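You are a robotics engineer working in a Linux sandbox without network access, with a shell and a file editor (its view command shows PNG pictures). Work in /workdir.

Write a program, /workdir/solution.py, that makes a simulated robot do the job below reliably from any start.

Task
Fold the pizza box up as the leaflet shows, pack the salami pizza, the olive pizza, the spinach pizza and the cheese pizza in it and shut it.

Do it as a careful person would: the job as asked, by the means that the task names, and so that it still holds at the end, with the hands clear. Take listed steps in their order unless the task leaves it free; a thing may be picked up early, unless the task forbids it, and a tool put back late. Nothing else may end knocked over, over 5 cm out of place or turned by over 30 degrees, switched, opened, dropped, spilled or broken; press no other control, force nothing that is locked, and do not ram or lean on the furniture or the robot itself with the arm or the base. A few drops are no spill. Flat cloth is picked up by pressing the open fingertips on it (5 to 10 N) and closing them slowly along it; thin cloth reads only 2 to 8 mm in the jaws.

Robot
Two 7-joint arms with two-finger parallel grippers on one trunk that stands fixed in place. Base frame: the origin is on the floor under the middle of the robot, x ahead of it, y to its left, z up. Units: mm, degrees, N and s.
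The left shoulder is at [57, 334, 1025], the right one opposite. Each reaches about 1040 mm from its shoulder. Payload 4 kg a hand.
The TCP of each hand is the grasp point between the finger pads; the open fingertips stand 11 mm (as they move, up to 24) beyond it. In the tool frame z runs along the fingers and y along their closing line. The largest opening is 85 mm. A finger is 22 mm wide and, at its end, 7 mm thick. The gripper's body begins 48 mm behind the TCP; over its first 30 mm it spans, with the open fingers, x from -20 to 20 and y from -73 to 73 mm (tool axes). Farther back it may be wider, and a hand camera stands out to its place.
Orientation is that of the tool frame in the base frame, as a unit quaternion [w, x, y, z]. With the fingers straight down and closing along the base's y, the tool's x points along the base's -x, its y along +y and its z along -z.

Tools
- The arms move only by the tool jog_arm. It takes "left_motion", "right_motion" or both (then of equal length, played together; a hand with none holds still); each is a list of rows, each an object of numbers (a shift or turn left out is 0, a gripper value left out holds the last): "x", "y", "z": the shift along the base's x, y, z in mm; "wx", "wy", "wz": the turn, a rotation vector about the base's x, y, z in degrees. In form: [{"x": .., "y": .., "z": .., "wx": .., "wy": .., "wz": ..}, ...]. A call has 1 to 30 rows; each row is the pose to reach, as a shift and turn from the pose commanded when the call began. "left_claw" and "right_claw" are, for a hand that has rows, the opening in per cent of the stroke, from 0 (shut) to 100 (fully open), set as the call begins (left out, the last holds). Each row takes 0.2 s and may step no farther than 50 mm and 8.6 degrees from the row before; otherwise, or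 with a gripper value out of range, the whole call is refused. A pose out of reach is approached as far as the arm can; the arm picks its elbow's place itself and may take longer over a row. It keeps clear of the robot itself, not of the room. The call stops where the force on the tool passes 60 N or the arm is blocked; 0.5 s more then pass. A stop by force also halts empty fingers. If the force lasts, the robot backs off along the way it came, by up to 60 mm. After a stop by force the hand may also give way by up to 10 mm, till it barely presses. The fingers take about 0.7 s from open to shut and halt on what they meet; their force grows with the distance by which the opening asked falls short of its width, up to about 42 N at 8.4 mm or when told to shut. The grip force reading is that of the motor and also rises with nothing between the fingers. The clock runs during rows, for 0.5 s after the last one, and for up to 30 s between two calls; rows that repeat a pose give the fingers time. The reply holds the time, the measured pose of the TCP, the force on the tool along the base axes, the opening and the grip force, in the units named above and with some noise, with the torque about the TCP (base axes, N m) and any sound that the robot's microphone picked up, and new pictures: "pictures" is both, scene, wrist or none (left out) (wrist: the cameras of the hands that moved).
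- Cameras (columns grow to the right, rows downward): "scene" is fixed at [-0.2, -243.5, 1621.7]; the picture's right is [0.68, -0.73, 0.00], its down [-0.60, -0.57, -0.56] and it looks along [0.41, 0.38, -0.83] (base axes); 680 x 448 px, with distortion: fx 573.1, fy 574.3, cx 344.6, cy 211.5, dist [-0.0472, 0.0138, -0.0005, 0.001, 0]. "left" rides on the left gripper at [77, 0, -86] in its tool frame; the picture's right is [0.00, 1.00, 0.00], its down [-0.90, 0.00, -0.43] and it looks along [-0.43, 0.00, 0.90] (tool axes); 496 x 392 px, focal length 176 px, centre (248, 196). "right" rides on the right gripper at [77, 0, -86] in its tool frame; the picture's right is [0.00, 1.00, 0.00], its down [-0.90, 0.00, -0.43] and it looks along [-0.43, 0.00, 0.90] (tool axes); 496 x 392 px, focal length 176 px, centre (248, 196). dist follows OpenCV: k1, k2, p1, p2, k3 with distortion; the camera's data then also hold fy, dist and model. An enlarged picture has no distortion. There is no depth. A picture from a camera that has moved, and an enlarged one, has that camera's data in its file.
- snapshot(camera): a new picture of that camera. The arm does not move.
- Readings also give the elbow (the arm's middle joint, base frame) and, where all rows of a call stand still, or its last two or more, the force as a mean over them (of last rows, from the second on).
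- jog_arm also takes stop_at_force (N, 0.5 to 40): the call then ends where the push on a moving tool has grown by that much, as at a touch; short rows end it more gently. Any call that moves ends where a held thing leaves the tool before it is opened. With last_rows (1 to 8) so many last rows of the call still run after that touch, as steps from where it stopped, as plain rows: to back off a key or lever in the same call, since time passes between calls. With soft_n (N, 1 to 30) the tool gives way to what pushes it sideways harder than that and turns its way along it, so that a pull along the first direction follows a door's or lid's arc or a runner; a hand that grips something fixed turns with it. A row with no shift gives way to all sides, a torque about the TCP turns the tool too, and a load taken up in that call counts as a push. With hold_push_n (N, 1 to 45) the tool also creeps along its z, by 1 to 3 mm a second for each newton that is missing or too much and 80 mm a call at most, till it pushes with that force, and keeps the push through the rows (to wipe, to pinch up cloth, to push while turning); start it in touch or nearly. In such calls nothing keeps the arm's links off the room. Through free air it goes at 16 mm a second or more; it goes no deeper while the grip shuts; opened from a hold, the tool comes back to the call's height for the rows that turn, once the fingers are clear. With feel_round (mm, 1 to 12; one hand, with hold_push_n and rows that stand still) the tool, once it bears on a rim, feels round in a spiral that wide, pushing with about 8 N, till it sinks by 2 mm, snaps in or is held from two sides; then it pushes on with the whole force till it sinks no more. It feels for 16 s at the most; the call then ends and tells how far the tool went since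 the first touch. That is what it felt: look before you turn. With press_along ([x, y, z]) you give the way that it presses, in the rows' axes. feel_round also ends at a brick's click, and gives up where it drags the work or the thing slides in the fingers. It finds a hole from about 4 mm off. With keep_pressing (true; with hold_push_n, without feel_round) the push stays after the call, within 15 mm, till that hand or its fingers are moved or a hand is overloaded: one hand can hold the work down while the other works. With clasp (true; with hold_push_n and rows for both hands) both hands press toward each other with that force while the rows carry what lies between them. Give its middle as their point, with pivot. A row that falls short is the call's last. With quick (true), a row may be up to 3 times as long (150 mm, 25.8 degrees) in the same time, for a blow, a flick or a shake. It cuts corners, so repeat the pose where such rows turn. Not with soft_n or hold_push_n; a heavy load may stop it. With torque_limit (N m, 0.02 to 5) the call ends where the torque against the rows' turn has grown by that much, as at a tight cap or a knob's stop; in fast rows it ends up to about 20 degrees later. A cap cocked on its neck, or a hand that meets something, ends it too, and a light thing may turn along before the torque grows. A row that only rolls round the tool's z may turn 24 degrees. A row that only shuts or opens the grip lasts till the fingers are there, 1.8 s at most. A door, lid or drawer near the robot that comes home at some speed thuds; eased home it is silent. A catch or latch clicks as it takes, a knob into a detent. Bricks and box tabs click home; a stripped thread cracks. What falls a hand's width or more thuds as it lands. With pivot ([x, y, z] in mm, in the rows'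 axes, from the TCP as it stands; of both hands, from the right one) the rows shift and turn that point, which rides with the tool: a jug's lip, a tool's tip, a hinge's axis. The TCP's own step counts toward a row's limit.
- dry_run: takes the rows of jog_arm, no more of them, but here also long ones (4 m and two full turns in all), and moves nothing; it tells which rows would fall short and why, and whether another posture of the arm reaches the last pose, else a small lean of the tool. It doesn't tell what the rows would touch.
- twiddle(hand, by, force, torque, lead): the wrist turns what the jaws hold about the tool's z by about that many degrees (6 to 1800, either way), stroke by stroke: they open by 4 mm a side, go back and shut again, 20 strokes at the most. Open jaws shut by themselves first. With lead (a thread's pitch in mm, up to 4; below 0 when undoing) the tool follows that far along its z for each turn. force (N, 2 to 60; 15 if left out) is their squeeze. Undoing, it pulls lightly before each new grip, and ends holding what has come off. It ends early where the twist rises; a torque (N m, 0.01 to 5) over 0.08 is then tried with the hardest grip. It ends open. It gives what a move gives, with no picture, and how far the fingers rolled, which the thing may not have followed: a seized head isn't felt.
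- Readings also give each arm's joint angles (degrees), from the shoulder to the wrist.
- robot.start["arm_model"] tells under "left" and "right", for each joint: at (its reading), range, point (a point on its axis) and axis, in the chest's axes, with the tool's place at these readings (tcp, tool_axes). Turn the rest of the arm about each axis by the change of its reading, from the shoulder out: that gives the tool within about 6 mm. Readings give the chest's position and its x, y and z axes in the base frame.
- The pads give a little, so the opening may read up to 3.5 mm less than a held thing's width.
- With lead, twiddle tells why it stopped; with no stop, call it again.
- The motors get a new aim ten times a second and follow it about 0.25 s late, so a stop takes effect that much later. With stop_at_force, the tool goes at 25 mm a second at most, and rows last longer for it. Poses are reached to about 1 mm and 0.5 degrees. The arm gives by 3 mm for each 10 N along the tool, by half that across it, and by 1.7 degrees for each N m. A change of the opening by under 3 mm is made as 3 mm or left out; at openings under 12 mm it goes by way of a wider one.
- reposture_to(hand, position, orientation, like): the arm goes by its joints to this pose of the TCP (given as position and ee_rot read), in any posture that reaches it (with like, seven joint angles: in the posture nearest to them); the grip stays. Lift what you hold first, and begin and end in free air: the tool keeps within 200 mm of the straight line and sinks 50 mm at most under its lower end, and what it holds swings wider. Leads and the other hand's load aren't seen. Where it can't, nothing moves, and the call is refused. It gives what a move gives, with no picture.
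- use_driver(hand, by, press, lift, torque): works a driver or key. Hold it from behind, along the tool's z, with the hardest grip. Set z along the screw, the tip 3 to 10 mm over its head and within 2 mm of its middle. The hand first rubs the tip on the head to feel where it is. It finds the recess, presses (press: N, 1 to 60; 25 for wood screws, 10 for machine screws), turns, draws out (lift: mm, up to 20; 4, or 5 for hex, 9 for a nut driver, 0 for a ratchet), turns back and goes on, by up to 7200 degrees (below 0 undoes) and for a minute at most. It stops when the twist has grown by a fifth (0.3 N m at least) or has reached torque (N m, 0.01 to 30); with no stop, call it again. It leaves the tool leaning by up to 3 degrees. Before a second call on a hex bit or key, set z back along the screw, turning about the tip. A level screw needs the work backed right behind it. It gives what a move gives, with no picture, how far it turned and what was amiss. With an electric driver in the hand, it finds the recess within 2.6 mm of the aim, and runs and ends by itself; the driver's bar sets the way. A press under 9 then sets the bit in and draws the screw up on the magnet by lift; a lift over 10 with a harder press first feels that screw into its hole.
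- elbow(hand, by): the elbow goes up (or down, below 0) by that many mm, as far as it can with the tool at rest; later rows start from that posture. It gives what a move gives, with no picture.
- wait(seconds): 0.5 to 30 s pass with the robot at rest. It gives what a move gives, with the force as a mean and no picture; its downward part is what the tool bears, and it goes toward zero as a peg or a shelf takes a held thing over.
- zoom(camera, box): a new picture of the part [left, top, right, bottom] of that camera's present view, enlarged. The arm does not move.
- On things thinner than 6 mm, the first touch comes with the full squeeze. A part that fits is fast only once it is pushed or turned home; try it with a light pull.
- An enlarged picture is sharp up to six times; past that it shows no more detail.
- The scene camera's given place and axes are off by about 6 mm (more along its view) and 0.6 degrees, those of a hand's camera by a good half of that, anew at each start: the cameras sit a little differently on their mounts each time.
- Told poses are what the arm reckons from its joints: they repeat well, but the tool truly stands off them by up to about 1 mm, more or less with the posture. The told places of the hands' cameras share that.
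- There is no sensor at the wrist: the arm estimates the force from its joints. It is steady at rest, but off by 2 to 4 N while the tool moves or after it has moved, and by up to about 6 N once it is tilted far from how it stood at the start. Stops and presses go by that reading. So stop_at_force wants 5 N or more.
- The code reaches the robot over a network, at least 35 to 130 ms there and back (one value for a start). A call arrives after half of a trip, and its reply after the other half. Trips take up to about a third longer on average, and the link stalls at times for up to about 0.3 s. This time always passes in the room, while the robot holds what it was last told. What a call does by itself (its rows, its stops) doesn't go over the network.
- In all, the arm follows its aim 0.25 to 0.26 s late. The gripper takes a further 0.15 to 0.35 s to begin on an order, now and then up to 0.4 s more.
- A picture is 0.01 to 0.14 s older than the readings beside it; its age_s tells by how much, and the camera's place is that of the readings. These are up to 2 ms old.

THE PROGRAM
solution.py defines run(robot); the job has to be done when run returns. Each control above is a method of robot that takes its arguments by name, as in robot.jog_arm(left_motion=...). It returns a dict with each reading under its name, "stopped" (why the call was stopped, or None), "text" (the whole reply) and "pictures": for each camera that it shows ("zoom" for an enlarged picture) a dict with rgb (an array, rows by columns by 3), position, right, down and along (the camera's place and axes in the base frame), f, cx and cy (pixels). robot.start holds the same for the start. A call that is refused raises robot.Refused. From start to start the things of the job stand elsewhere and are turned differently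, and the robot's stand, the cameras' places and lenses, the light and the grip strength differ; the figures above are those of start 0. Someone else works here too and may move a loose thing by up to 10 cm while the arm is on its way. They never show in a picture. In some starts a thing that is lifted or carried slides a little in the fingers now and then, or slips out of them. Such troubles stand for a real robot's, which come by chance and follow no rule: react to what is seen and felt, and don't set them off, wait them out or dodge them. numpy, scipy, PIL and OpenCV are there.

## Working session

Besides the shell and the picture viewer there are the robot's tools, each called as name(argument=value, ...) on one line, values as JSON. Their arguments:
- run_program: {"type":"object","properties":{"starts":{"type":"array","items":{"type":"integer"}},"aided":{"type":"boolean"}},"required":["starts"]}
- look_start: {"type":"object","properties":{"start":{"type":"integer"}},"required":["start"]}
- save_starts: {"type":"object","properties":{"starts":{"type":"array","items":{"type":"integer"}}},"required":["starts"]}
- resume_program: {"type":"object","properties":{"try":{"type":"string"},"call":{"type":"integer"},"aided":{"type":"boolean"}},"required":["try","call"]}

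Start 0 reads:
time_s: 0.0
left_position: [466.7, 278.9, 1017.9]
left_ee_rot: [0.001, 0.0, 1.0, 0.0]
left_wrist_force: [0.0, 0.0, 0.0]
left_ft_torque: [0.0, 0.0, 0.0]
left_opening: 85.3
left_grip_force: 0.1
left_joint angles: [-34.3, 26.9, -61.8, 92.2, 24.3, 75.6, 148.9]
left_elbow: [208.1, 442.0, 1402.9]
right_position: [534.4, -231.6, 980.1]
right_ee_rot: [0.0, 0.0, 1.0, 0.0]
right_wrist_force: [0.0, 0.0, 0.0]
right_ft_torque: [0.0, 0.0, 0.0]
right_opening: 85.3
right_grip_force: 0.2
right_joint angles: [-18.8, 36.8, -53.3, 82.4, 29.7, 75.5, 143.6]
right_elbow: [291.9, -417.0, 1365.0]
chest position: [-0.0, -0.0, 1024.7]
chest axes: [[1.0, 0.0, 0.0], [0.0, 1.0, 0.0], [0.0, 0.0, 1.0]]
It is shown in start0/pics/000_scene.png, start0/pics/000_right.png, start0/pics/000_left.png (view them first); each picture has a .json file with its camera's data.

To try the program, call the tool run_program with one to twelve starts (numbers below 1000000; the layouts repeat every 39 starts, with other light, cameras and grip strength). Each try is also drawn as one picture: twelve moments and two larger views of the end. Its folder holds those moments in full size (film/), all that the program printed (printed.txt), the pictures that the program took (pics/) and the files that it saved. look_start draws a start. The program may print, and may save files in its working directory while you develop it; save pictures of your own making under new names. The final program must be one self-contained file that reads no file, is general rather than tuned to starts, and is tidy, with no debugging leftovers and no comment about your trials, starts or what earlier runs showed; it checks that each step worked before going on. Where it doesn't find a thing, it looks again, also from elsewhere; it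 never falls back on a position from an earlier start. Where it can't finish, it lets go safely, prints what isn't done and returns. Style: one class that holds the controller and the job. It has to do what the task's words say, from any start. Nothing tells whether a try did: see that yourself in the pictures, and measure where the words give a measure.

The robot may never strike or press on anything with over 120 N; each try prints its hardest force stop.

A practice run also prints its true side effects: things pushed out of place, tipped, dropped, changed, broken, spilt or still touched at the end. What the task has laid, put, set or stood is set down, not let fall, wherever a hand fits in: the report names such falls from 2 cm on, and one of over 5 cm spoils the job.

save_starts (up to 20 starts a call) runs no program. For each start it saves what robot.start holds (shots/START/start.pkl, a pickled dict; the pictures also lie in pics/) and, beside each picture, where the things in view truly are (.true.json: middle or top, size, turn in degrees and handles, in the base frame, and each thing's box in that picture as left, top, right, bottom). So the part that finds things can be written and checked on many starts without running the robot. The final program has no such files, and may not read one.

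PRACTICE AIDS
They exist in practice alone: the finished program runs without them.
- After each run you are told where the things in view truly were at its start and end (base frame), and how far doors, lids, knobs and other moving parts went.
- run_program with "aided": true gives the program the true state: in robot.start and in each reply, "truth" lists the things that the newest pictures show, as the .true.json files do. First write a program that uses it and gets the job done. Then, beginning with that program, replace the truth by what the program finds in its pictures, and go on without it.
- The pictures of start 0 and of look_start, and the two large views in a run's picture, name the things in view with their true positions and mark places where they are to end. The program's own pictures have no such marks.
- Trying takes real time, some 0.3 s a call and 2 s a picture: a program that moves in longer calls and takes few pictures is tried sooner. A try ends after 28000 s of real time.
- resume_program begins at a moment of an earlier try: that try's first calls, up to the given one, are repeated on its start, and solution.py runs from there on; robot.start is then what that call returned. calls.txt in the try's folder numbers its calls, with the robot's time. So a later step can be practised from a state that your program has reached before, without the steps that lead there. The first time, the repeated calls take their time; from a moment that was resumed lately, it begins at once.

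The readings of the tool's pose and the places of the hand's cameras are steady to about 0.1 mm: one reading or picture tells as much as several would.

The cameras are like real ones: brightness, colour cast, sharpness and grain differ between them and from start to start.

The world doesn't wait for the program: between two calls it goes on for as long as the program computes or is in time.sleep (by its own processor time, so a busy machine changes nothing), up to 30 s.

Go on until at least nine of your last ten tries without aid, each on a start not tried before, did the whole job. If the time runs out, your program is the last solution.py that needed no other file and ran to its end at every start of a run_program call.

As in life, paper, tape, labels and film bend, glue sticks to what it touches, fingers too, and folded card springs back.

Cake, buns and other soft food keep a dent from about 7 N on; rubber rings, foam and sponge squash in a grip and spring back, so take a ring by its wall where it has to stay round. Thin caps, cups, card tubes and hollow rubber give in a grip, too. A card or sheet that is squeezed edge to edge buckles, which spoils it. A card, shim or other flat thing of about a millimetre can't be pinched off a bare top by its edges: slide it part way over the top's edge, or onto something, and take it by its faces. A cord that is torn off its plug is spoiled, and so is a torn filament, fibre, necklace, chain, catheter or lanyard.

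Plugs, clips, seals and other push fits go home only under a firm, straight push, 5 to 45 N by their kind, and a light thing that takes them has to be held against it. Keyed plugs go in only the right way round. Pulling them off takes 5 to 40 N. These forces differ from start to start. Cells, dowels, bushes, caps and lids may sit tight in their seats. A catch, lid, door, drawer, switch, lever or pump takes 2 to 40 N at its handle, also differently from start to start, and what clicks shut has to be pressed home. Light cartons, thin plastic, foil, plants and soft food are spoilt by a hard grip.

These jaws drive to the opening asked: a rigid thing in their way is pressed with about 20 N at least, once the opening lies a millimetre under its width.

```bash
cd /workdir; ls -laR . | head -50; cat start0/pics/*.json; nproc; free -g; python3 -c "import sys,cv2,numpy,scipy;print(sys.version,cv2.__version__,numpy.__version__,scipy.__version__)"
```

```text
.:
total 16
drwxr-xr-x  4 agent agent 4096 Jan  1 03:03 .
drwxr-xr-x 22 root  root  4096 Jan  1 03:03 ..
drwxr-xr-x  2 agent agent 4096 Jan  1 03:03 pics
drwxr-xr-x  3 agent agent 4096 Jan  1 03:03 start0

./pics:
total 8
drwxr-xr-x 2 agent agent 4096 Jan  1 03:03 .
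drwxr-xr-x 4 agent agent 4096 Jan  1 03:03 ..

./start0:
total 12
drwxr-xr-x 3 agent agent 4096 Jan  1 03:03 .
drwxr-xr-x 4 agent agent 4096 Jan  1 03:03 ..
drwxr-xr-x 2 agent agent 4096 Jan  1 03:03 pics

./start0/pics:
total 1036
drwxr-xr-x 2 agent agent   4096 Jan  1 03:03 .
drwxr-xr-x 3 agent agent   4096 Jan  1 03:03 ..
-rw-r--r-- 1 agent agent    194 Jan  1  1970 000_left.json
-rw-r--r-- 1 agent agent 323262 Jan  1  1970 000_left.png
-rw-r--r-- 1 agent agent    196 Jan  1  1970 000_right.json
-rw-r--r-- 1 agent agent 262890 Jan  1  1970 000_right.png
-rw-r--r-- 1 agent agent    274 Jan  1  1970 000_scene.json
-rw-r--r-- 1 agent agent 447979 Jan  1  1970 000_scene.png
{"position": [389.7, 278.4, 1103.8], "right": [-0.0007, 1.0, -0.0014], "down": [0.9021, 0.0011, 0.4315], "along": [0.4315, -0.001, -0.9021], "f": 176.0, "cx": 248.0, "cy": 196.0, "age_s": 0.097}{"position": [457.1, -231.4, 1066.4], "right": [0.0004, 1.0, -0.0004], "down": [0.9024, -0.0002, 0.4309], "along": [0.4309, -0.0005, -0.9024], "f": 176.0, "cx": 248.0, "cy": 196.0, "age_s": 0.096}{"position": [-0.2, -243.5, 1621.7], "right": [0.6839, -0.7296, 0.0], "down": [-0.6031, -0.5654, -0.5626], "along": [0.4105, 0.3848, -0.8267], "f": 573.1, "cx": 344.6, "cy": 211.5, "fy": 574.3, "dist": [-0.0472, 0.0138, -0.0005, 0.001, 0], "model": "radial", "age_s": 0.079}2
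               total        used        free      shared  buff/cache   available
Mem:               3           0           3           0           0           3
Swap:              0           0           0
3.13.15 (main, Aug  5 2026, 12:25:43) [GCC 15.3.0] 4.12.0 2.3.5 1.16.1
```

View /workdir/start0/pics/000_scene.png

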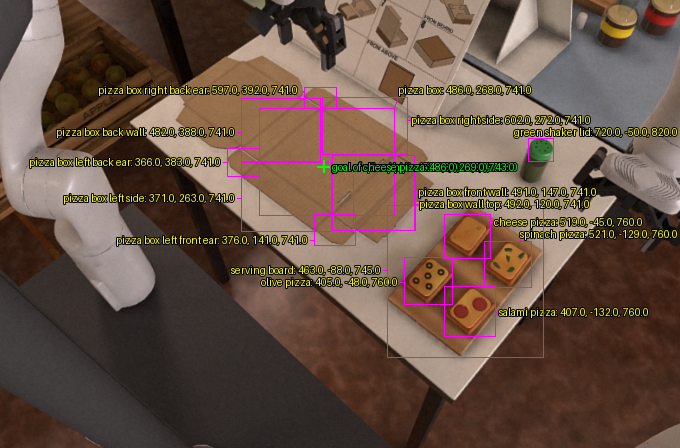

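View /workdir/start0/pics/000_right.png

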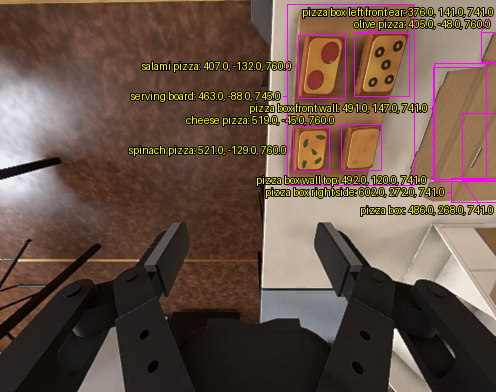

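View /workdir/start0/pics/000_left.png

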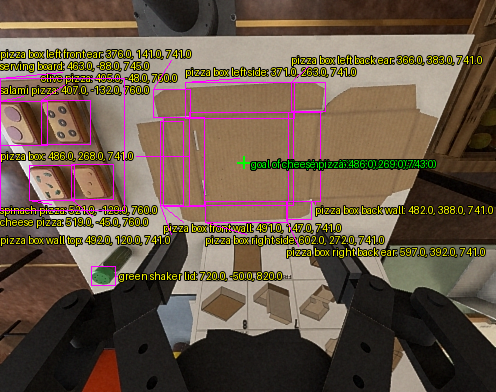

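save_starts(starts=[0,1,2,3,4,5,6,7,8,9,10,11,12,13,14,15,16,17,18,19])

```text
shots/0: start.pkl, pics/000_scene.true.json, pics/000_right.true.json, pics/000_left.true.json
shots/1: start.pkl, pics/000_scene.true.json, pics/000_right.true.json, pics/000_left.true.json
shots/2: start.pkl, pics/000_scene.true.json, pics/000_right.true.json, pics/000_left.true.json
shots/3: start.pkl, pics/000_scene.true.json, pics/000_right.true.json, pics/000_left.true.json
shots/4: start.pkl, pics/000_scene.true.json, pics/000_right.true.json, pics/000_left.true.json
shots/5: start.pkl, pics/000_scene.true.json, pics/000_right.true.json, pics/000_left.true.json
shots/6: start.pkl, pics/000_scene.true.json, pics/000_right.true.json, pics/000_left.true.json
shots/7: start.pkl, pics/000_scene.true.json, pics/000_right.true.json, pics/000_left.true.json
shots/8: start.pkl, pics/000_scene.true.json, pics/000_right.true.json, pics/000_left.true.json
shots/9: start.pkl, pics/000_scene.true.json, pics/000_right.true.json, pics/000_left.true.json
shots/10: start.pkl, pics/000_scene.true.json, pics/000_right.true.json, pics/000_left.true.json
shots/11: start.pkl, pics/000_scene.true.json, pics/000_right.true.json, pics/000_left.true.json
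shots/12: start.pkl, pics/000_scene.true.json, pics/000_right.true.json, pics/000_left.true.json
shots/13: start.pkl, pics/000_scene.true.json, pics/000_right.true.json, pics/000_left.true.json
shots/14: start.pkl, pics/000_scene.true.json, pics/000_right.true.json, pics/000_left.true.json
shots/15: start.pkl, pics/000_scene.true.json, pics/000_right.true.json, pics/000_left.true.json
shots/16: start.pkl, pics/000_scene.true.json, pics/000_right.true.json, pics/000_left.true.json
shots/17: start.pkl, pics/000_scene.true.json, pics/000_right.true.json, pics/000_left.true.json
shots/18: start.pkl, pics/000_scene.true.json, pics/000_right.true.json, pics/000_left.true.json
shots/19: start.pkl, pics/000_scene.true.json, pics/000_right.true.json, pics/000_left.true.json
```

save_starts(starts=[20,21,22,23,24,25,26,27,28,29,30,31,32,33,34,35,36,37,38])

```text
shots/20: start.pkl, pics/000_scene.true.json, pics/000_right.true.json, pics/000_left.true.json
shots/21: start.pkl, pics/000_scene.true.json, pics/000_right.true.json, pics/000_left.true.json
shots/22: start.pkl, pics/000_scene.true.json, pics/000_right.true.json, pics/000_left.true.json
shots/23: start.pkl, pics/000_scene.true.json, pics/000_right.true.json, pics/000_left.true.json
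shots/24: start.pkl, pics/000_scene.true.json, pics/000_right.true.json, pics/000_left.true.json
shots/25: start.pkl, pics/000_scene.true.json, pics/000_right.true.json, pics/000_left.true.json
shots/26: start.pkl, pics/000_scene.true.json, pics/000_right.true.json, pics/000_left.true.json
shots/27: start.pkl, pics/000_scene.true.json, pics/000_right.true.json, pics/000_left.true.json
shots/28: start.pkl, pics/000_scene.true.json, pics/000_right.true.json, pics/000_left.true.json
shots/29: start.pkl, pics/000_scene.true.json, pics/000_right.true.json, pics/000_left.true.json
shots/30: start.pkl, pics/000_scene.true.json, pics/000_right.true.json, pics/000_left.true.json
shots/31: start.pkl, pics/000_scene.true.json, pics/000_right.true.json, pics/000_left.true.json
shots/32: start.pkl, pics/000_scene.true.json, pics/000_right.true.json, pics/000_left.true.json
shots/33: start.pkl, pics/000_scene.true.json, pics/000_right.true.json, pics/000_left.true.json
shots/34: start.pkl, pics/000_scene.true.json, pics/000_right.true.json, pics/000_left.true.json
shots/35: start.pkl, pics/000_scene.true.json, pics/000_right.true.json, pics/000_left.true.json
shots/36: start.pkl, pics/000_scene.true.json, pics/000_right.true.json, pics/000_left.true.json
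shots/37: start.pkl, pics/000_scene.true.json, pics/000_right.true.json, pics/000_left.true.json
shots/38: start.pkl, pics/000_scene.true.json, pics/000_right.true.json, pics/000_left.true.json
```

```bash
cd /workdir; ls shots/0 shots/0/pics; cat shots/0/pics/000_scene.true.json; echo; cat shots/0/pics/000_left.true.json; python3 -c "
import pickle
d=pickle.load(open('shots/0/start.pkl','rb'))
for k,v in d.items():
    if k=='pictures':
        for c,p in v.items(): print(c,{a:(b if a!='rgb' else b.shape) for a,b in p.items()})
    else: print(k,v)
"
```

```text
shots/0:
pics
start.pkl

shots/0/pics:
000_left.json
000_left.png
000_left.true.json
000_right.json
000_right.png
000_right.true.json
000_scene.json
000_scene.png
000_scene.true.json
{"time_s": 0.0, "things": [{"name": "pizza box", "centre": [486.0, 268.0, 741.0], "size": [183.0, 193.0, 3.0], "yaw": 2.0, "tilt": 0, "foot_top_z": [740.0, 743.0], "box": [259, 108, 394, 215]}, {"name": "salami pizza", "centre": [407.0, -132.0, 760.0], "size": [51.0, 71.0, 19.0], "yaw": -92.0, "tilt": 0, "foot_top_z": [750.0, 769.0], "box": [444, 286, 495, 336]}, {"name": "pizza box inside", "top": [486.0, 269.0, 743.0], "size": [156.0, 156.0], "yaw": 2.0}, {"name": "olive pizza", "centre": [405.0, -48.0, 760.0], "size": [51.0, 71.0, 19.0], "yaw": -90.0, "tilt": 0, "foot_top_z": [750.0, 769.0], "box": [404, 257, 452, 304]}, {"name": "spinach pizza", "centre": [521.0, -129.0, 760.0], "size": [51.0, 71.0, 19.0], "yaw": -88.0, "tilt": 0, "foot_top_z": [750.0, 769.0], "box": [484, 241, 531, 287]}, {"name": "cheese pizza", "centre": [519.0, -45.0, 760.0], "size": [51.0, 71.0, 19.0], "yaw": -86.0, "tilt": 0, "foot_top_z": [750.0, 769.0], "box": [444, 214, 490, 258]}, {"name": "serving board", "centre": [463.0, -88.0, 745.0], "size": [150.0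, 250.0, 10.0], "yaw": -89.0, "tilt": 0, "foot_top_z": [740.0, 750.0], "box": [387, 205, 543, 357]}, {"name": "pizza box left side", "centre": [371.0, 263.0, 741.0], "moves": "turns", "axis": [-0.04, 1.0, 0.0], "pivot": [395.0, 264.0, 741.0], "now": 0.0, "shut_open": [90.0, 0.0], "box": [241, 162, 331, 231]}, {"name": "pizza box back wall", "centre": [482.0, 388.0, 741.0], "moves": "turns", "axis": [1.0, 0.04, 0.0], "pivot": [483.0, 364.0, 741.0], "now": -0.0, "shut_open": [90.0, 0.0], "box": [241, 98, 320, 161]}, {"name": "green shaker lid", "centre": [720.0, -50.0, 820.0], "size": [42.0, 42.0, 15.0], "yaw": -90.0, "tilt": 0, "foot_top_z": [812.0, 827.0], "box": [528, 138, 553, 161]}, {"name": "pizza box front wall", "centre": [491.0, 147.0, 741.0], "moves": "turns", "axis": [-1.0, -0.04, 0.0], "pivot": [490.0, 171.0, 741.0], "now": -0.0, "shut_open": [90.0, 0.0], "box": [332, 155, 414, 230]}, {"name": "pizza box right side", "centre": [602.0, 272.0, 741.0], "moves": "turns", "axis": [0.04, -1.0, 0.0], "pivot": [578.0, 271.0, 741.0], "now": 0.0, "shut_open": [90.0, 0.0], "box": [322, 97, 407, 154]}, {"name": "pizza box left back ear", "centre": [366.0, 383.0, 741.0], "handles": [[375.0, 404.0, 741.0]], "moves": "turns", "axis": [1.0, 0.04, 0.0], "pivot": [367.0, 356.0, 741.0], "now": 0.0, "shut_open": [90.0, 0.0], "box": [227, 148, 259, 176]}, {"name": "pizza box wall top", "centre": [492.0, 120.0, 741.0], "moves": "turns", "axis": [-1.0, -0.04, 0.0], "pivot": [492.0, 123.0, 741.0], "now": -0.0, "shut_open": [90.0, 0.0], "box": [353, 168, 415, 230]}, {"name": "pizza box left front ear", "centre": [376.0, 141.0, 741.0], "handles": [[386.0, 119.0, 741.0]], "moves": "turns", "axis": [-1.0, -0.04, 0.0], "pivot": [374.0, 170.0, 741.0], "now": -0.0, "shut_open": [90.0, 0.0],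 "box": [314, 214, 355, 245]}, {"name": "pizza box right back ear", "centre": [597.0, 392.0, 741.0], "handles": [[592.0, 413.0, 741.0]], "moves": "turns", "axis": [1.0, 0.04, 0.0], "pivot": [599.0, 365.0, 741.0], "now": 0.0, "shut_open": [90.0, 0.0], "box": [304, 87, 336, 108]}]}
{"time_s": 0.0, "things": [{"name": "pizza box", "centre": [486.0, 268.0, 741.0], "size": [183.0, 193.0, 3.0], "yaw": 2.0, "tilt": 0, "foot_top_z": [740.0, 743.0], "box": [189, 112, 293, 205]}, {"name": "salami pizza", "centre": [407.0, -132.0, 760.0], "size": [51.0, 71.0, 19.0], "yaw": -92.0, "tilt": 0, "foot_top_z": [750.0, 769.0], "box": [0, 101, 47, 145]}, {"name": "pizza box inside", "top": [486.0, 269.0, 743.0], "size": [156.0, 156.0], "yaw": 2.0}, {"name": "olive pizza", "centre": [405.0, -48.0, 760.0], "size": [51.0, 71.0, 19.0], "yaw": -90.0, "tilt": 0, "foot_top_z": [750.0, 769.0], "box": [41, 100, 90, 144]}, {"name": "spinach pizza", "centre": [521.0, -129.0, 760.0], "size": [51.0, 71.0, 19.0], "yaw": -88.0, "tilt": 0, "foot_top_z": [750.0, 769.0], "box": [29, 165, 74, 200]}, {"name": "cheese pizza", "centre": [519.0, -45.0, 760.0], "size": [51.0, 71.0, 19.0], "yaw": -86.0, "tilt": 0, "foot_top_z": [750.0, 769.0], "box": [71, 164, 113, 199]}, {"name": "serving board", "centre": [463.0, -88.0, 745.0], "size": [150.0, 250.0, 10.0], "yaw": -89.0, "tilt": 0, "foot_top_z": [740.0, 750.0], "box": [0, 78, 124, 210]}, {"name": "pizza box left side", "centre": [371.0, 263.0, 741.0], "moves": "turns", "axis": [-0.04, 1.0, 0.0], "pivot": [395.0, 264.0, 741.0], "now": 0.0, "shut_open": [90.0, 0.0], "box": [185, 82, 294, 118]}, {"name": "pizza box back wall", "centre": [482.0, 388.0, 741.0], "moves": "turns", "axis": [1.0, 0.04, 0.0], "pivot": [483.0, 364.0, 741.0], "now": -0.0, "shut_open": [90.0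, 0.0], "box": [288, 112, 320, 201]}, {"name": "green shaker lid", "centre": [720.0, -50.0, 820.0], "size": [42.0, 42.0, 15.0], "yaw": -90.0, "tilt": 0, "foot_top_z": [812.0, 827.0], "box": [91, 266, 115, 285]}, {"name": "pizza box front wall", "centre": [491.0, 147.0, 741.0], "moves": "turns", "axis": [-1.0, -0.04, 0.0], "pivot": [490.0, 171.0, 741.0], "now": -0.0, "shut_open": [90.0, 0.0], "box": [163, 117, 204, 206]}, {"name": "pizza box right side", "centre": [602.0, 272.0, 741.0], "moves": "turns", "axis": [0.04, -1.0, 0.0], "pivot": [578.0, 271.0, 741.0], "now": 0.0, "shut_open": [90.0, 0.0], "box": [205, 201, 287, 222]}, {"name": "pizza box left back ear", "centre": [366.0, 383.0, 741.0], "handles": [[375.0, 404.0, 741.0]], "moves": "turns", "axis": [1.0, 0.04, 0.0], "pivot": [367.0, 356.0, 741.0], "now": 0.0, "shut_open": [90.0, 0.0], "box": [291, 82, 325, 111]}, {"name": "pizza box wall top", "centre": [492.0, 120.0, 741.0], "moves": "turns", "axis": [-1.0, -0.04, 0.0], "pivot": [492.0, 123.0, 741.0], "now": -0.0, "shut_open": [90.0, 0.0], "box": [160, 121, 183, 205]}, {"name": "pizza box left front ear", "centre": [376.0, 141.0, 741.0], "handles": [[386.0, 119.0, 741.0]], "moves": "turns", "axis": [-1.0, -0.04, 0.0], "pivot": [374.0, 170.0, 741.0], "now": -0.0, "shut_open": [90.0, 0.0], "box": [153, 89, 190, 117]}, {"name": "pizza box right back ear", "centre": [597.0, 392.0, 741.0], "handles": [[592.0, 413.0, 741.0]], "moves": "turns", "axis": [1.0, 0.04, 0.0], "pivot": [599.0, 365.0, 741.0], "now": 0.0, "shut_open": [90.0, 0.0], "box": [286, 201, 311, 219]}]}stopped None
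text time_s: 0.0
left_position: [466.7, 278.9, 1017.9]
left_ee_rot: [0.001, 0.0, 1.0, 0.0]
left_wrist_force: [0.0, 0.0, 0.0]
left_ft_torque: [0.0, 0.0, 0.0]
left_opening: 85.3
left_grip_force: 0.1
left_joint angles: [-34.3, 26.9, -61.8, 92.2, 24.3, 75.6, 148.9]
left_elbow: [208.1, 442.0, 1402.9]
right_position: [534.4, -231.6, 980.1]
right_ee_rot: [0.0, 0.0, 1.0, 0.0]
right_wrist_force: [0.0, 0.0, 0.0]
right_ft_torque: [0.0, 0.0, 0.0]
right_opening: 85.3
right_grip_force: 0.2
right_joint angles: [-18.8, 36.8, -53.3, 82.4, 29.7, 75.5, 143.6]
right_elbow: [291.9, -417.0, 1365.0]
chest position: [-0.0, -0.0, 1024.7]
chest axes: [[1.0, 0.0, 0.0], [0.0, 1.0, 0.0], [0.0, 0.0, 1.0]]
time_s 0.0
left_position [466.7, 278.9, 1017.9]
left_ee_rot [0.001, 0.0, 1.0, 0.0]
left_wrist_force [0.0, 0.0, 0.0]
left_ft_torque [0.0, 0.0, 0.0]
left_opening 85.3
left_grip_force 0.1
left_joint angles [-34.3, 26.9, -61.8, 92.2, 24.3, 75.6, 148.9]
left_elbow [208.1, 442.0, 1402.9]
right_position [534.4, -231.6, 980.1]
right_ee_rot [0.0, 0.0, 1.0, 0.0]
right_wrist_force [0.0, 0.0, 0.0]
right_ft_torque [0.0, 0.0, 0.0]
right_opening 85.3
right_grip_force 0.2
right_joint angles [-18.8, 36.8, -53.3, 82.4, 29.7, 75.5, 143.6]
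right_elbow [291.9, -417.0, 1365.0]
chest position [-0.0, -0.0, 1024.7]
chest axes [[1.0, 0.0, 0.0], [0.0, 1.0, 0.0], [0.0, 0.0, 1.0]]
scene {'position': array([-2.0000e-01, -2.4350e+02,  1.6217e+03]), 'right': array([ 0.6839, -0.7296,  0.    ]), 'down': array([-0.6031, -0.5654, -0.5626]), 'along': array([ 0.4105,  0.3848, -0.8267]), 'f': 573.1, 'cx': 344.6, 'cy': 211.5, 'fy': 574.3, 'dist': array([-0.0472,  0.0138, -0.0005,  0.001 ,  0.    ]), 'model': 'radial', 'age_s': 0.079, 'rgb': (448, 680, 3)}
right {'position': array([ 457.1, -231.4, 1066.4]), 'right': array([ 4.e-04,  1.e+00, -4.e-04]), 'down': array([ 9.024e-01, -2.000e-04,  4.309e-01]), 'along': array([ 4.309e-01, -5.000e-04, -9.024e-01]), 'f': 176.0, 'cx': 248.0, 'cy': 196.0, 'age_s': 0.096, 'rgb': (392, 496, 3)}
left {'position': array([ 389.7,  278.4, 1103.8]), 'right': array([-7.0e-04,  1.0e+00, -1.4e-03]), 'down': array([0.9021, 0.0011, 0.4315]), 'along': array([ 0.4315, -0.001 , -0.9021]), 'f': 176.0, 'cx': 248.0, 'cy': 196.0, 'age_s': 0.097, 'rgb': (392, 496, 3)}
arm_model {'left': {'at': [-34.32, 26.88, -61.79, 92.19, 24.28, 75.58, 148.93], 'range': [[-175.0, 175.0], [-126.0, 126.0], [-175.0, 175.0], [2.0, 145.0], [-175.0, 175.0], [-117.0, 117.0], [-175.0, 175.0]], 'point': [[60.0, 330.0, -128.4], [57.0, 334.4, 0.0], [131.9, 393.3, 187.6], [208.1, 441.6, 377.8], [378.6, 332.2, 328.8], [466.5, 279.1, 302.5], [466.6, 278.9, 135.1]], 'axis': [[0.0, 0.0, -1.0], [-0.5638, 0.8259, 0.0], [0.3734, 0.2549, 0.892], [0.3827, 0.8336, -0.3984], [0.8301, -0.4995, -0.2477], [0.5156, 0.8568, 0.0], [0.0013, -0.0007, -1.0]], 'slides': [False, False, False, False, False, False, False], 'tcp': [466.8, 278.8, -7.0], 'tool_axes': [[-1.0, -0.0006, -0.0013], [-0.0006, 1.0, -0.0007], [0.0013, -0.0007, -1.0]]}, 'right': {'at':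 [-18.77, 36.77, -53.28, 82.44, 29.72, 75.54, 143.6], 'range': [[-175.0, 175.0], [-126.0, 126.0], [-175.0, 175.0], [2.0, 145.0], [-175.0, 175.0], [-117.0, 117.0], [-175.0, 175.0]], 'point': [[60.0, -330.0, -128.4], [58.3, -335.1, 0.0], [175.5, -381.7, 168.5], [292.0, -417.2, 340.1], [451.9, -292.6, 291.2], [534.4, -231.7, 264.8], [534.4, -231.6, 97.3]], 'axis': [[0.0, 0.0, 1.0], [0.3218, 0.9468, 0.0], [-0.5667, 0.1926, -0.8011], [-0.4155, 0.7727, 0.4798], [-0.7798, -0.5742, 0.2494], [-0.593, 0.8052, -0.0003], [-0.0004, 0.0001, 1.0]], 'slides': [False, False, False, False, False, False, False], 'tcp': [534.4, -231.6, -44.7], 'tool_axes': [[-1.0, 0.0006, -0.0004], [0.0006, 1.0, -0.0001], [0.0004, -0.0001, -1.0]]}}
```

View /workdir/shots/0/pics/000_scene.png

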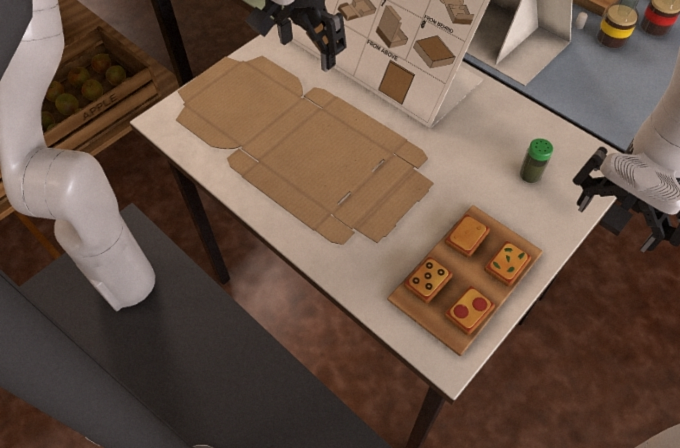

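```bash
cd /workdir; mkdir -p tmp; cat > tmp/mont.py <<'E'
import cv2,numpy as np,json
for k,rng in enumerate([range(0,12),range(12,24),range(24,39)]):
    ims=[]
    for s in rng:
        im=cv2.imread(f'shots/{s}/pics/000_scene.png'); im=cv2.resize(im,(510,336),interpolation=cv2.INTER_AREA)
        cv2.putText(im,str(s),(5,25),0,0.9,(0,255,255),2); ims.append(im)
    while len(ims)%3: ims.append(np.zeros_like(ims[0]))
    cv2.imwrite(f'tmp/m{k}.png',np.vstack([np.hstack(ims[i:i+3]) for i in range(0,len(ims),3)]))
import pickle
for s in range(39):
    T={}
    for c in ['scene','left','right']:
        for t in json.load(open(f'shots/{s}/pics/000_{c}.true.json'))['things']: T[t['name']]=t
    d=pickle.load(open(f'shots/{s}/start.pkl','rb'))
    b=T['pizza box']; 
    print(s,b['centre'],b['size'],b['yaw'],'in',T['pizza box inside']['size'],'board',T['serving board']['centre'],T['serving board']['size'],T['serving board']['yaw'],'pz',T['salami pizza']['size'],[ (n,t['centre']) for n,t in T.items() if 'pizza' not in n and 'board' not in n])
E
python3 tmp/mont.py
```

```text
0 [486.0, 268.0, 741.0] [183.0, 193.0, 3.0] 2.0 in [156.0, 156.0] board [463.0, -88.0, 745.0] [150.0, 250.0, 10.0] -89.0 pz [51.0, 71.0, 19.0] [('green shaker lid', [720.0, -50.0, 820.0])]
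1 [408.0, 169.0, 741.0] [183.0, 193.0, 3.0] -10.0 in [156.0, 156.0] board [451.0, -151.0, 745.0] [150.0, 250.0, 10.0] -99.0 pz [51.0, 71.0, 19.0] [('green shaker lid', [720.0, -100.0, 820.0]), ('oregano shaker', [720.0, -100.0, 776.0])]
2 [365.0, 163.0, 741.0] [183.0, 193.0, 3.0] -7.0 in [156.0, 156.0] board [385.0, -198.0, 745.0] [150.0, 250.0, 10.0] -90.0 pz [51.0, 71.0, 19.0] [('leaflet', [681.0, 230.0, 873.0]), ('green shaker lid', [620.0, -150.0, 820.0]), ('oregano shaker', [620.0, -150.0, 776.0])]
3 [417.0, 216.0, 741.0] [183.0, 193.0, 3.0] 18.0 in [156.0, 156.0] board [497.0, -133.0, 745.0] [150.0, 250.0, 10.0] -96.0 pz [51.0, 71.0, 19.0] [('green shaker lid', [670.0, -100.0, 820.0]), ('oregano shaker', [670.0, -100.0, 776.0])]
4 [443.0, 247.0, 741.0] [183.0, 193.0, 3.0] 16.0 in [156.0, 156.0] board [430.0, -84.0, 745.0] [150.0, 250.0, 10.0] -99.0 pz [51.0, 71.0, 19.0] [('leaflet', [762.0, 266.0, 873.0])]
5 [383.0, 157.0, 741.0] [183.0, 193.0, 3.0] 8.0 in [156.0, 156.0] board [491.0, -140.0, 745.0] [150.0, 250.0, 10.0] -91.0 pz [51.0, 71.0, 19.0] [('green shaker lid', [670.0, -100.0, 820.0]), ('oregano shaker', [670.0, -100.0, 776.0]), ('leaflet', [703.0, 313.0, 873.0])]
6 [379.0, 279.0, 741.0] [183.0, 193.0, 3.0] 17.0 in [156.0, 156.0] board [408.0, -48.0, 745.0] [150.0, 250.0, 10.0] -88.0 pz [51.0, 71.0, 19.0] [('green shaker lid', [670.0, 0.0, 820.0]), ('oregano shaker', [670.0, 0.0, 776.0]), ('leaflet', [717.0, 377.0, 873.0])]
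7 [351.0, 155.0, 741.0] [183.0, 193.0, 3.0] 4.0 in [156.0, 156.0] board [385.0, -189.0, 745.0] [150.0, 250.0, 10.0] -83.0 pz [51.0, 71.0, 19.0] [('green shaker lid', [620.0, -150.0, 820.0]), ('oregano shaker', [620.0, -150.0, 776.0])]
8 [515.0, 131.0, 741.0] [183.0, 193.0, 3.0] -1.0 in [156.0, 156.0] board [528.0, -209.0, 745.0] [150.0, 250.0, 10.0] -84.0 pz [51.0, 71.0, 19.0] [('green shaker lid', [770.0, -200.0, 820.0]), ('oregano shaker', [770.0, -200.0, 776.0])]Traceback (most recent call last):
  File "/workdir/tmp/mont.py", line 16, in <module>
    print(s,b['centre'],b['size'],b['yaw'],'in',T['pizza box inside']['size'],'board',T['serving board']['centre'],T['serving board']['size'],T['serving board']['yaw'],'pz',T['salami pizza']['size'],[ (n,t['centre']) for n,t in T.items() if 'pizza' not in n and 'board' not in n])
                                                                                      ~^^^^^^^^^^^^^^^^^
KeyError: 'serving board'
```

View /workdir/tmp/m0.png

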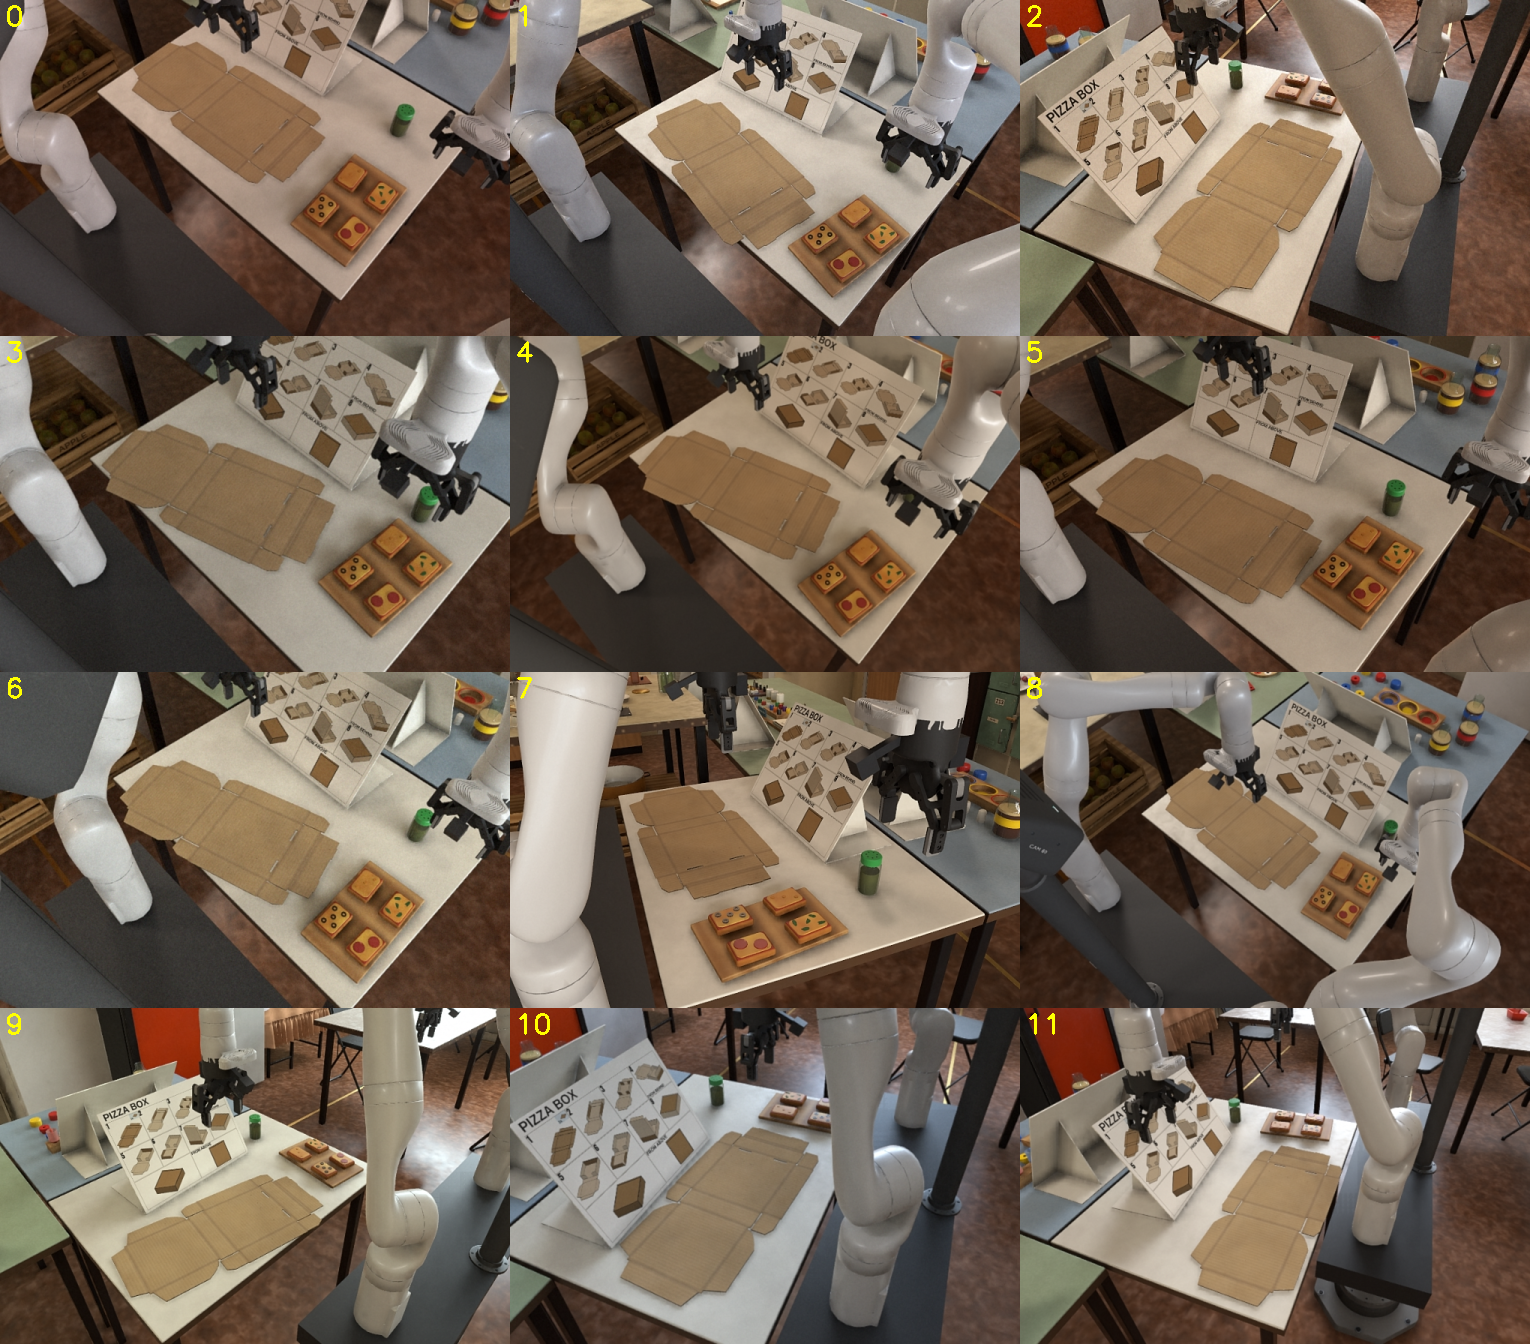

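```bash
cd /workdir; cat > tmp/lay.py <<'E'
import json,pickle,numpy as np
for s in range(39):
    T={}
    for c in ['scene','left','right']:
        for t in json.load(open(f'shots/{s}/pics/000_{c}.true.json'))['things']: T[t['name']]=t
    d=pickle.load(open(f'shots/{s}/start.pkl','rb'))
    b=T['pizza box']; g=lambda n,k:T.get(n,{}).get(k)
    I=lambda v: None if v is None else [int(x) for x in v]
    print(s,I(b['centre']),I(b['size']),b['yaw'],'B',I(g('serving board','centre')),g('serving board','yaw'),'L',I(g('leaflet','centre')),g('leaflet','yaw'),'S',I(g('green shaker lid','centre')),'cam',I(d['pictures']['scene']['position']),int(d['pictures']['scene']['f']),'H',I(d['left_position']),I(d['right_position']),I(d['chest position']))
    if s in (2,5): print(T['leaflet'], [ (n) for n in T])
E
python3 tmp/lay.py
cat > solution.py <<'E'
import numpy as np, cv2
def run(robot):
    sv=lambda n,p: cv2.imwrite(n,p['rgb'][:,:,::-1])
    r=robot.jog_arm(left_motion=[{'y':50*i,'z':20*i} for i in range(1,6)],pictures='scene')
    print(r['text'])
    for n,b in [('a',[40,20,300,260]),('b',[40,60,170,190]),('c',[130,20,260,150]),('d',[90,140,220,270]),('e',[170,80,300,210]),('f',[170,150,450,420])]:
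        sv('z_%s.png'%n,robot.zoom(camera='scene',box=b)['pictures']['zoom'])
E
```

```text
0 [486, 268, 741] [183, 193, 3] 2.0 B [463, -88, 745] -89.0 L None None S [720, -50, 820] cam [0, -243, 1621] 573 H [466, 278, 1017] [534, -231, 980] [0, 0, 1024]
1 [408, 169, 741] [183, 193, 3] -10.0 B [451, -151, 745] -99.0 L None None S [720, -100, 820] cam [-10, -342, 1520] 519 H [512, 180, 1002] [505, -200, 990] [0, 0, 1024]
2 [365, 163, 741] [183, 193, 3] -7.0 B [385, -198, 745] -90.0 L [681, 230, 873] -90.0 S [620, -150, 820] cam [81, 821, 1466] 525 H [508, 192, 1019] [457, -294, 1053] [0, 0, 1024]
{'name': 'leaflet', 'centre': [681.0, 230.0, 873.0], 'size': [420.0, 193.0, 265.0], 'yaw': -90.0, 'tilt': 0, 'foot_top_z': [740.0, 1005.0], 'box': [352, 199, 496, 363]} ['pizza box', 'salami pizza', 'pizza box inside', 'olive pizza', 'spinach pizza', 'cheese pizza', 'leaflet', 'pizza box right side', 'pizza box right back ear', 'pizza box back wall', 'green shaker lid', 'pizza box right front ear', 'serving board', 'pizza box right lid wing', 'pizza box front wall', 'oregano shaker']
3 [417, 216, 741] [183, 193, 3] 18.0 B [497, -133, 745] -96.0 L None None S [670, -100, 820] cam [13, -260, 1576] 597 H [414, 198, 1079] [440, -133, 1065] [0, 0, 1024]
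4 [443, 247, 741] [183, 193, 3] 16.0 B [430, -84, 745] -99.0 L [762, 266, 873] -92.0 S None cam [19, -168, 1598] 510 H [511, 361, 982] [443, -121, 1057] [0, 0, 1024]
5 [383, 157, 741] [183, 193, 3] 8.0 B [491, -140, 745] -91.0 L [703, 313, 873] -84.0 S [670, -100, 820] cam [-40, -368, 1545] 597 H [505, 200, 1056] [554, -292, 983] [0, 0, 1024]
{'name': 'leaflet', 'centre': [703.0, 313.0, 873.0], 'size': [420.0, 193.0, 265.0], 'yaw': -84.0, 'tilt': 0, 'foot_top_z': [740.0, 1005.0], 'box': [406, 189, 496, 282]} ['pizza box', 'salami pizza', 'pizza box inside', 'olive pizza', 'spinach pizza', 'cheese pizza', 'green shaker lid', 'serving board', 'oregano shaker', 'pizza box right side', 'leaflet', 'pizza box right back ear', 'pizza box right front ear', 'pizza box back wall', 'pizza box front wall', 'pizza box right lid wing']
6 [379, 279, 741] [183, 193, 3] 17.0 B [408, -48, 745] -88.0 L [717, 377, 873] -92.0 S [670, 0, 820] cam [-12, -164, 1573] 546 H [506, 445, 977] [534, -101, 977] [0, 0, 1024]
7 [351, 155, 741] [183, 193, 3] 4.0 B [385, -189, 745] -83.0 L None None S [620, -150, 820] cam [153, -767, 1293] 590 H [374, 40, 1034] [503, -374, 1022] [0, 0, 1025]
8 [515, 131, 741] [183, 193, 3] -1.0 B [528, -209, 745] -84.0 L None None S [770, -200, 820] cam [-64, -462, 1937] 597 H [450, 98, 1056] [531, -333, 1008] [0, 0, 1024]
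9 [477, 306, 741] [183, 193, 3] -10.0 B None None L [793, 305, 873] -86.0 S None cam [-108, 843, 1474] 517 H [517, 344, 1055] [467, -573, 1051] [0, 0, 1024]
10 [392, 83, 741] [183, 193, 3] -4.0 B None None L None None S None cam [29, 799, 1404] 568 H [376, 16, 1002] [459, -426, 1058] [0, 0, 1024]
11 [315, 246, 741] [183, 193, 3] 0.0 B [385, -92, 745] -82.0 L [656, 273, 873] -85.0 S [620, -50, 820] cam [82, 936, 1373] 443 H [560, 421, 988] [449, -94, 1070] [0, 0, 1024]
12 [373, 186, 741] [183, 193, 3] 14.0 B [421, -103, 745] -88.0 L [700, 359, 873] -83.0 S [670, -50, 820] cam [-27, -411, 1455] 574 H [504, 203, 985] [429, -163, 1078] [0, 0, 1024]
13 [414, 259, 741] [183, 193, 3] 9.0 B [488, -88, 745] -88.0 L [715, 271, 873] -92.0 S [670, -50, 820] cam [33, -143, 1624] 597 H [457, 293, 1020] [526, -135, 1026] [0, 0, 1024]
14 [352, 228, 741] [183, 193, 3] 10.0 B [405, -90, 745] -90.0 L [652, 371, 873] -85.0 S [620, -50, 820] cam [154, 964, 1326] 457 H [500, 312, 1059] [435, -147, 1063] [0, 0, 1024]
15 [489, 220, 741] [183, 193, 3] 23.0 B [469, -81, 745] -93.0 L [779, 361, 873] -89.0 S [720, -50, 820] cam [23, 762, 1440] 444 H [549, 369, 1011] [526, -134, 1012] [0, 0, 1024]
16 [557, 262, 741] [183, 193, 3] 5.0 B None None L [800, 298, 873] -84.0 S None cam [-18, 974, 1139] 597 H [545, 310, 997] [431, -159, 1071] [0, 0, 1025]
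17 [331, 160, 741] [183, 193, 3] -11.0 B [346, -143, 745] -89.0 L [643, 248, 873] -85.0 S [620, -100, 820] cam [-105, -451, 1524] 584 H [528, 126, 1021] [461, -287, 1027] [0, 0, 1024]
18 [409, 117, 741] [183, 193, 3] 10.0 B [423, -229, 745] -91.0 L [717, 64, 873] -86.0 S [670, -200, 820] cam [53, -430, 1543] 597 H [456, 55, 985] [475, -264, 1002] [0, 0, 1024]
19 [414, 167, 741] [183, 193, 3] -16.0 B None None L [734, 293, 873] -86.0 S None cam [-26, 759, 1439] 597 H [505, 200, 1029] [425, -175, 1072] [0, 0, 1024]
20 [486, 272, 741] [183, 193, 3] 3.0 B [488, -35, 745] -96.0 L None None S [720, 0, 820] cam [50, 919, 1372] 502 H [463, 283, 1065] [512, -182, 1010] [0, 0, 1024]
21 [425, 187, 741] [183, 193, 3] 20.0 B [503, -131, 745] -95.0 L [741, 271, 873] -87.0 S None cam [121, 851, 1381] 429 H [496, 221, 985] [436, -144, 1045] [0, 0, 1024]
22 [476, 266, 741] [183, 193, 3] 14.0 B [478, -35, 745] -99.0 L [777, 278, 873] -91.0 S None cam [69, 881, 1412] 452 H [530, 274, 984] [524, -142, 1009] [0, 0, 1024]
23 [367, 168, 741] [183, 193, 3] 11.0 B [405, -149, 745] -90.0 L [656, 286, 873] -89.0 S [620, -100, 820] cam [57, -390, 1526] 497 H [523, 146, 1014] [504, -202, 983] [0, 0, 1024]
24 [384, 272, 741] [183, 193, 3] -5.0 B [451, -38, 745] -89.0 L [682, 321, 873] -89.0 S [670, 0, 820] cam [22, -157, 1610] 554 H [486, 395, 1075] [453, -74, 1073] [0, 0, 1024]
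25 [366, 293, 741] [183, 193, 3] 6.0 B [437, -59, 745] -90.0 L [709, 376, 873] -95.0 S [670, 0, 820] cam [-85, -264, 1448] 550 H [545, 296, 1002] [453, -74, 1045] [0, 0, 1024]
26 [373, 162, 741] [183, 193, 3] 2.0 B [371, -153, 745] 95.0 L [696, 183, 873] -92.0 S [670, -100, 820] cam [95, -406, 1567] 536 H [505, 198, 1016] [491, -233, 1019] [0, 0, 1024]
27 [327, 168, 741] [183, 193, 3] -4.0 B [392, -125, 745] 81.0 L [659, 223, 873] -92.0 S [620, -100, 820] cam [135, 833, 1450] 436 H [489, 235, 1050] [489, -237, 1034] [0, 0, 1024]
28 [409, 92, 741] [183, 193, 3] 8.0 B None None L [682, 223, 873] -87.0 S None cam [188, 787, 1415] 446 H [530, 116, 977] [446, -309, 1080] [0, 0, 1024]
29 [461, 225, 741] [183, 193, 3] -8.0 B None None L None None S None cam [-55, 769, 1416] 597 H [484, 247, 988] [421, -182, 1081] [0, 0, 1024]
30 [510, 59, 741] [183, 193, 3] 5.0 B None None L [796, 136, 873] -84.0 S None cam [41, 700, 1339] 540 H [537, 82, 976] [459, -290, 1054] [0, 0, 1024]
31 [532, 136, 741] [183, 193, 3] 18.0 B [541, -196, 745] -87.0 L None None S None cam [226, 805, 1393] 447 H [510, 188, 1017] [482, -249, 1043] [0, 0, 1024]
32 [394, 238, 741] [183, 193, 3] -3.0 B [477, -102, 745] -92.0 L None None S [720, -50, 820] cam [159, 894, 1441] 447 H [511, 184, 978] [513, -176, 995] [0, 0, 1024]
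33 [453, 164, 741] [183, 193, 3] -7.0 B [546, -192, 745] 85.0 L None None S [720, -150, 820] cam [249, 685, 1627] 430 H [439, 136, 1058] [528, -337, 971] [0, 0, 1024]
34 [360, 190, 741] [183, 193, 3] -3.0 B [356, -138, 745] -81.0 L [656, 255, 873] -91.0 S [620, -100, 820] cam [-34, -259, 1632] 509 H [500, 212, 996] [516, -169, 987] [0, 0, 1024]
35 [373, 263, 741] [183, 193, 3] -18.0 B [433, -33, 745] -97.0 L None None S [670, 0, 820] cam [-45, -388, 1373] 590 H [424, 340, 1066] [534, -94, 1000] [0, 0, 1024]
36 [567, 264, 741] [183, 193, 3] 2.0 B None None L None None S None cam [177, 909, 1416] 505 H [530, 268, 975] [454, -67, 1058] [0, 0, 1024]
37 [403, 212, 741] [183, 193, 3] 11.0 B [474, -102, 745] -84.0 L [684, 385, 873] -89.0 S [670, -50, 820] cam [-202, -416, 1821] 597 H [502, 206, 1032] [502, -206, 982] [0, 0, 1024]
38 [419, 89, 741] [183, 193, 3] 0.0 B [434, -194, 745] -86.0 L [746, 186, 873] -93.0 S [720, -150, 820] cam [251, 706, 1514] 443 H [534, 100, 1016] [516, -348, 1005] [0, 0, 1024]
```

run_program(starts=[2])

```text
start 2: the program crashed; ended at 0 s after 1 calls; force stops 0; side effects: none; picture: runs/003_start2/film.png
truly, at the start (base frame, mm): pizza box middle [365.0, 163.0, 741.0], turned -7.0 degrees; salami pizza middle [328.0, -239.0, 760.0], turned -93.0 degrees; pizza box inside top [365.0, 165.0, 743.0], turned -7.0 degrees; olive pizza middle [328.0, -155.0, 760.0], turned -91.0 degrees; spinach pizza middle [442.0, -240.0, 760.0], turned -89.0 degrees; cheese pizza middle [442.0, -156.0, 760.0], turned -87.0 degrees; leaflet middle [681.0, 230.0, 873.0], turned -90.0 degrees; pizza box right side middle [480.0, 149.0, 741.0], turned to 0.0 degrees (shut 90.0, open 0.0); pizza box right back ear middle [494.0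, 268.0, 741.0], turned to 0.0 degrees (shut 90.0, open 0.0); pizza box back wall middle [380.0, 283.0, 741.0], turned to -0.0 degrees (shut 90.0, open 0.0); green shaker lid middle [620.0, -150.0, 820.0], turned -90.0 degrees; pizza box right front ear middle [464.0, 27.0, 741.0], turned to -0.0 degrees (shut 90.0, open 0.0); serving board middle [385.0, -198.0, 745.0], turned -90.0 degrees; pizza box right lid wing middle [500.0, 388.0, 741.0], turned to 0.0 degrees (shut 90.0, open 0.0); pizza box front wall middle [350.0, 43.0, 741.0], turned to -0.0 degrees (shut 90.0, open 0.0); oregano shaker middle [620.0, -150.0, 776.0], turned -90.0 degrees
truly, at the end (base frame, mm): pizza box middle [365.0, 163.0, 741.0], turned -7.0 degrees; salami pizza middle [328.0, -239.0, 760.0], turned -93.0 degrees; pizza box inside top [365.0, 165.0, 743.0], turned -7.0 degrees; olive pizza middle [328.0, -155.0, 760.0], turned -91.0 degrees; spinach pizza middle [442.0, -240.0, 760.0], turned -89.0 degrees; cheese pizza middle [442.0, -156.0, 760.0], turned -87.0 degrees; leaflet middle [681.0, 230.0, 873.0], turned -90.0 degrees; pizza box right side middle [480.0, 149.0, 741.0], turned to 0.0 degrees (shut 90.0, open 0.0); pizza box right back ear middle [494.0, 268.0, 741.0], turned to 0.0 degrees (shut 90.0, open 0.0); pizza box back wall middle [380.0, 283.0, 741.0], turned to -0.0 degrees (shut 90.0, open 0.0); green shaker lid middle [620.0, -150.0, 820.0], turned -90.0 degrees; pizza box right front ear middle [464.0, 27.0, 741.0], turned to -0.0 degrees (shut 90.0, open 0.0); serving board middle [385.0, -198.0, 745.0], turned -90.0 degrees; pizza box right lid wing middle [500.0, 388.0, 741.0], turned to 0.0 degrees (shut 90.0, open 0.0); pizza box front wall middle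 [350.0, 43.0, 741.0], turned to -0.0 degrees (shut 90.0, open 0.0); oregano shaker middle [620.0, -150.0, 776.0], turned -90.0 degrees
truly, parts that move: pizza box right side turns from 90 (shut) to 0 (open) degrees: 0 at the start, 0 to 0 on the way, 0 at the end; pizza box right back ear turns from 90 (shut) to 0 (open) degrees: 0 at the start, 0 to 0 on the way, 0 at the end; pizza box back wall turns from 90 (shut) to 0 (open) degrees: -0 at the start, -0 to -0 on the way, -0 at the end; pizza box right front ear turns from 90 (shut) to 0 (open) degrees: -0 at the start, -0 to -0 on the way, -0 at the end; pizza box right lid wing turns from 90 (shut) to 0 (open) degrees: 0 at the start, 0 to 0 on the way, 0 at the end; pizza box front wall turns from 90 (shut) to 0 (open) degrees: -0 at the start, -0 to -0 on the way, -0 at the end
Traceback (most recent call last):
  File "solution.py", line 4, in run
    r=robot.jog_arm(left_motion=[{'y':50*i,'z':20*i} for i in range(1,6)],pictures='scene')
Refused: row 1 steps farther than a row can; nothing moved
```

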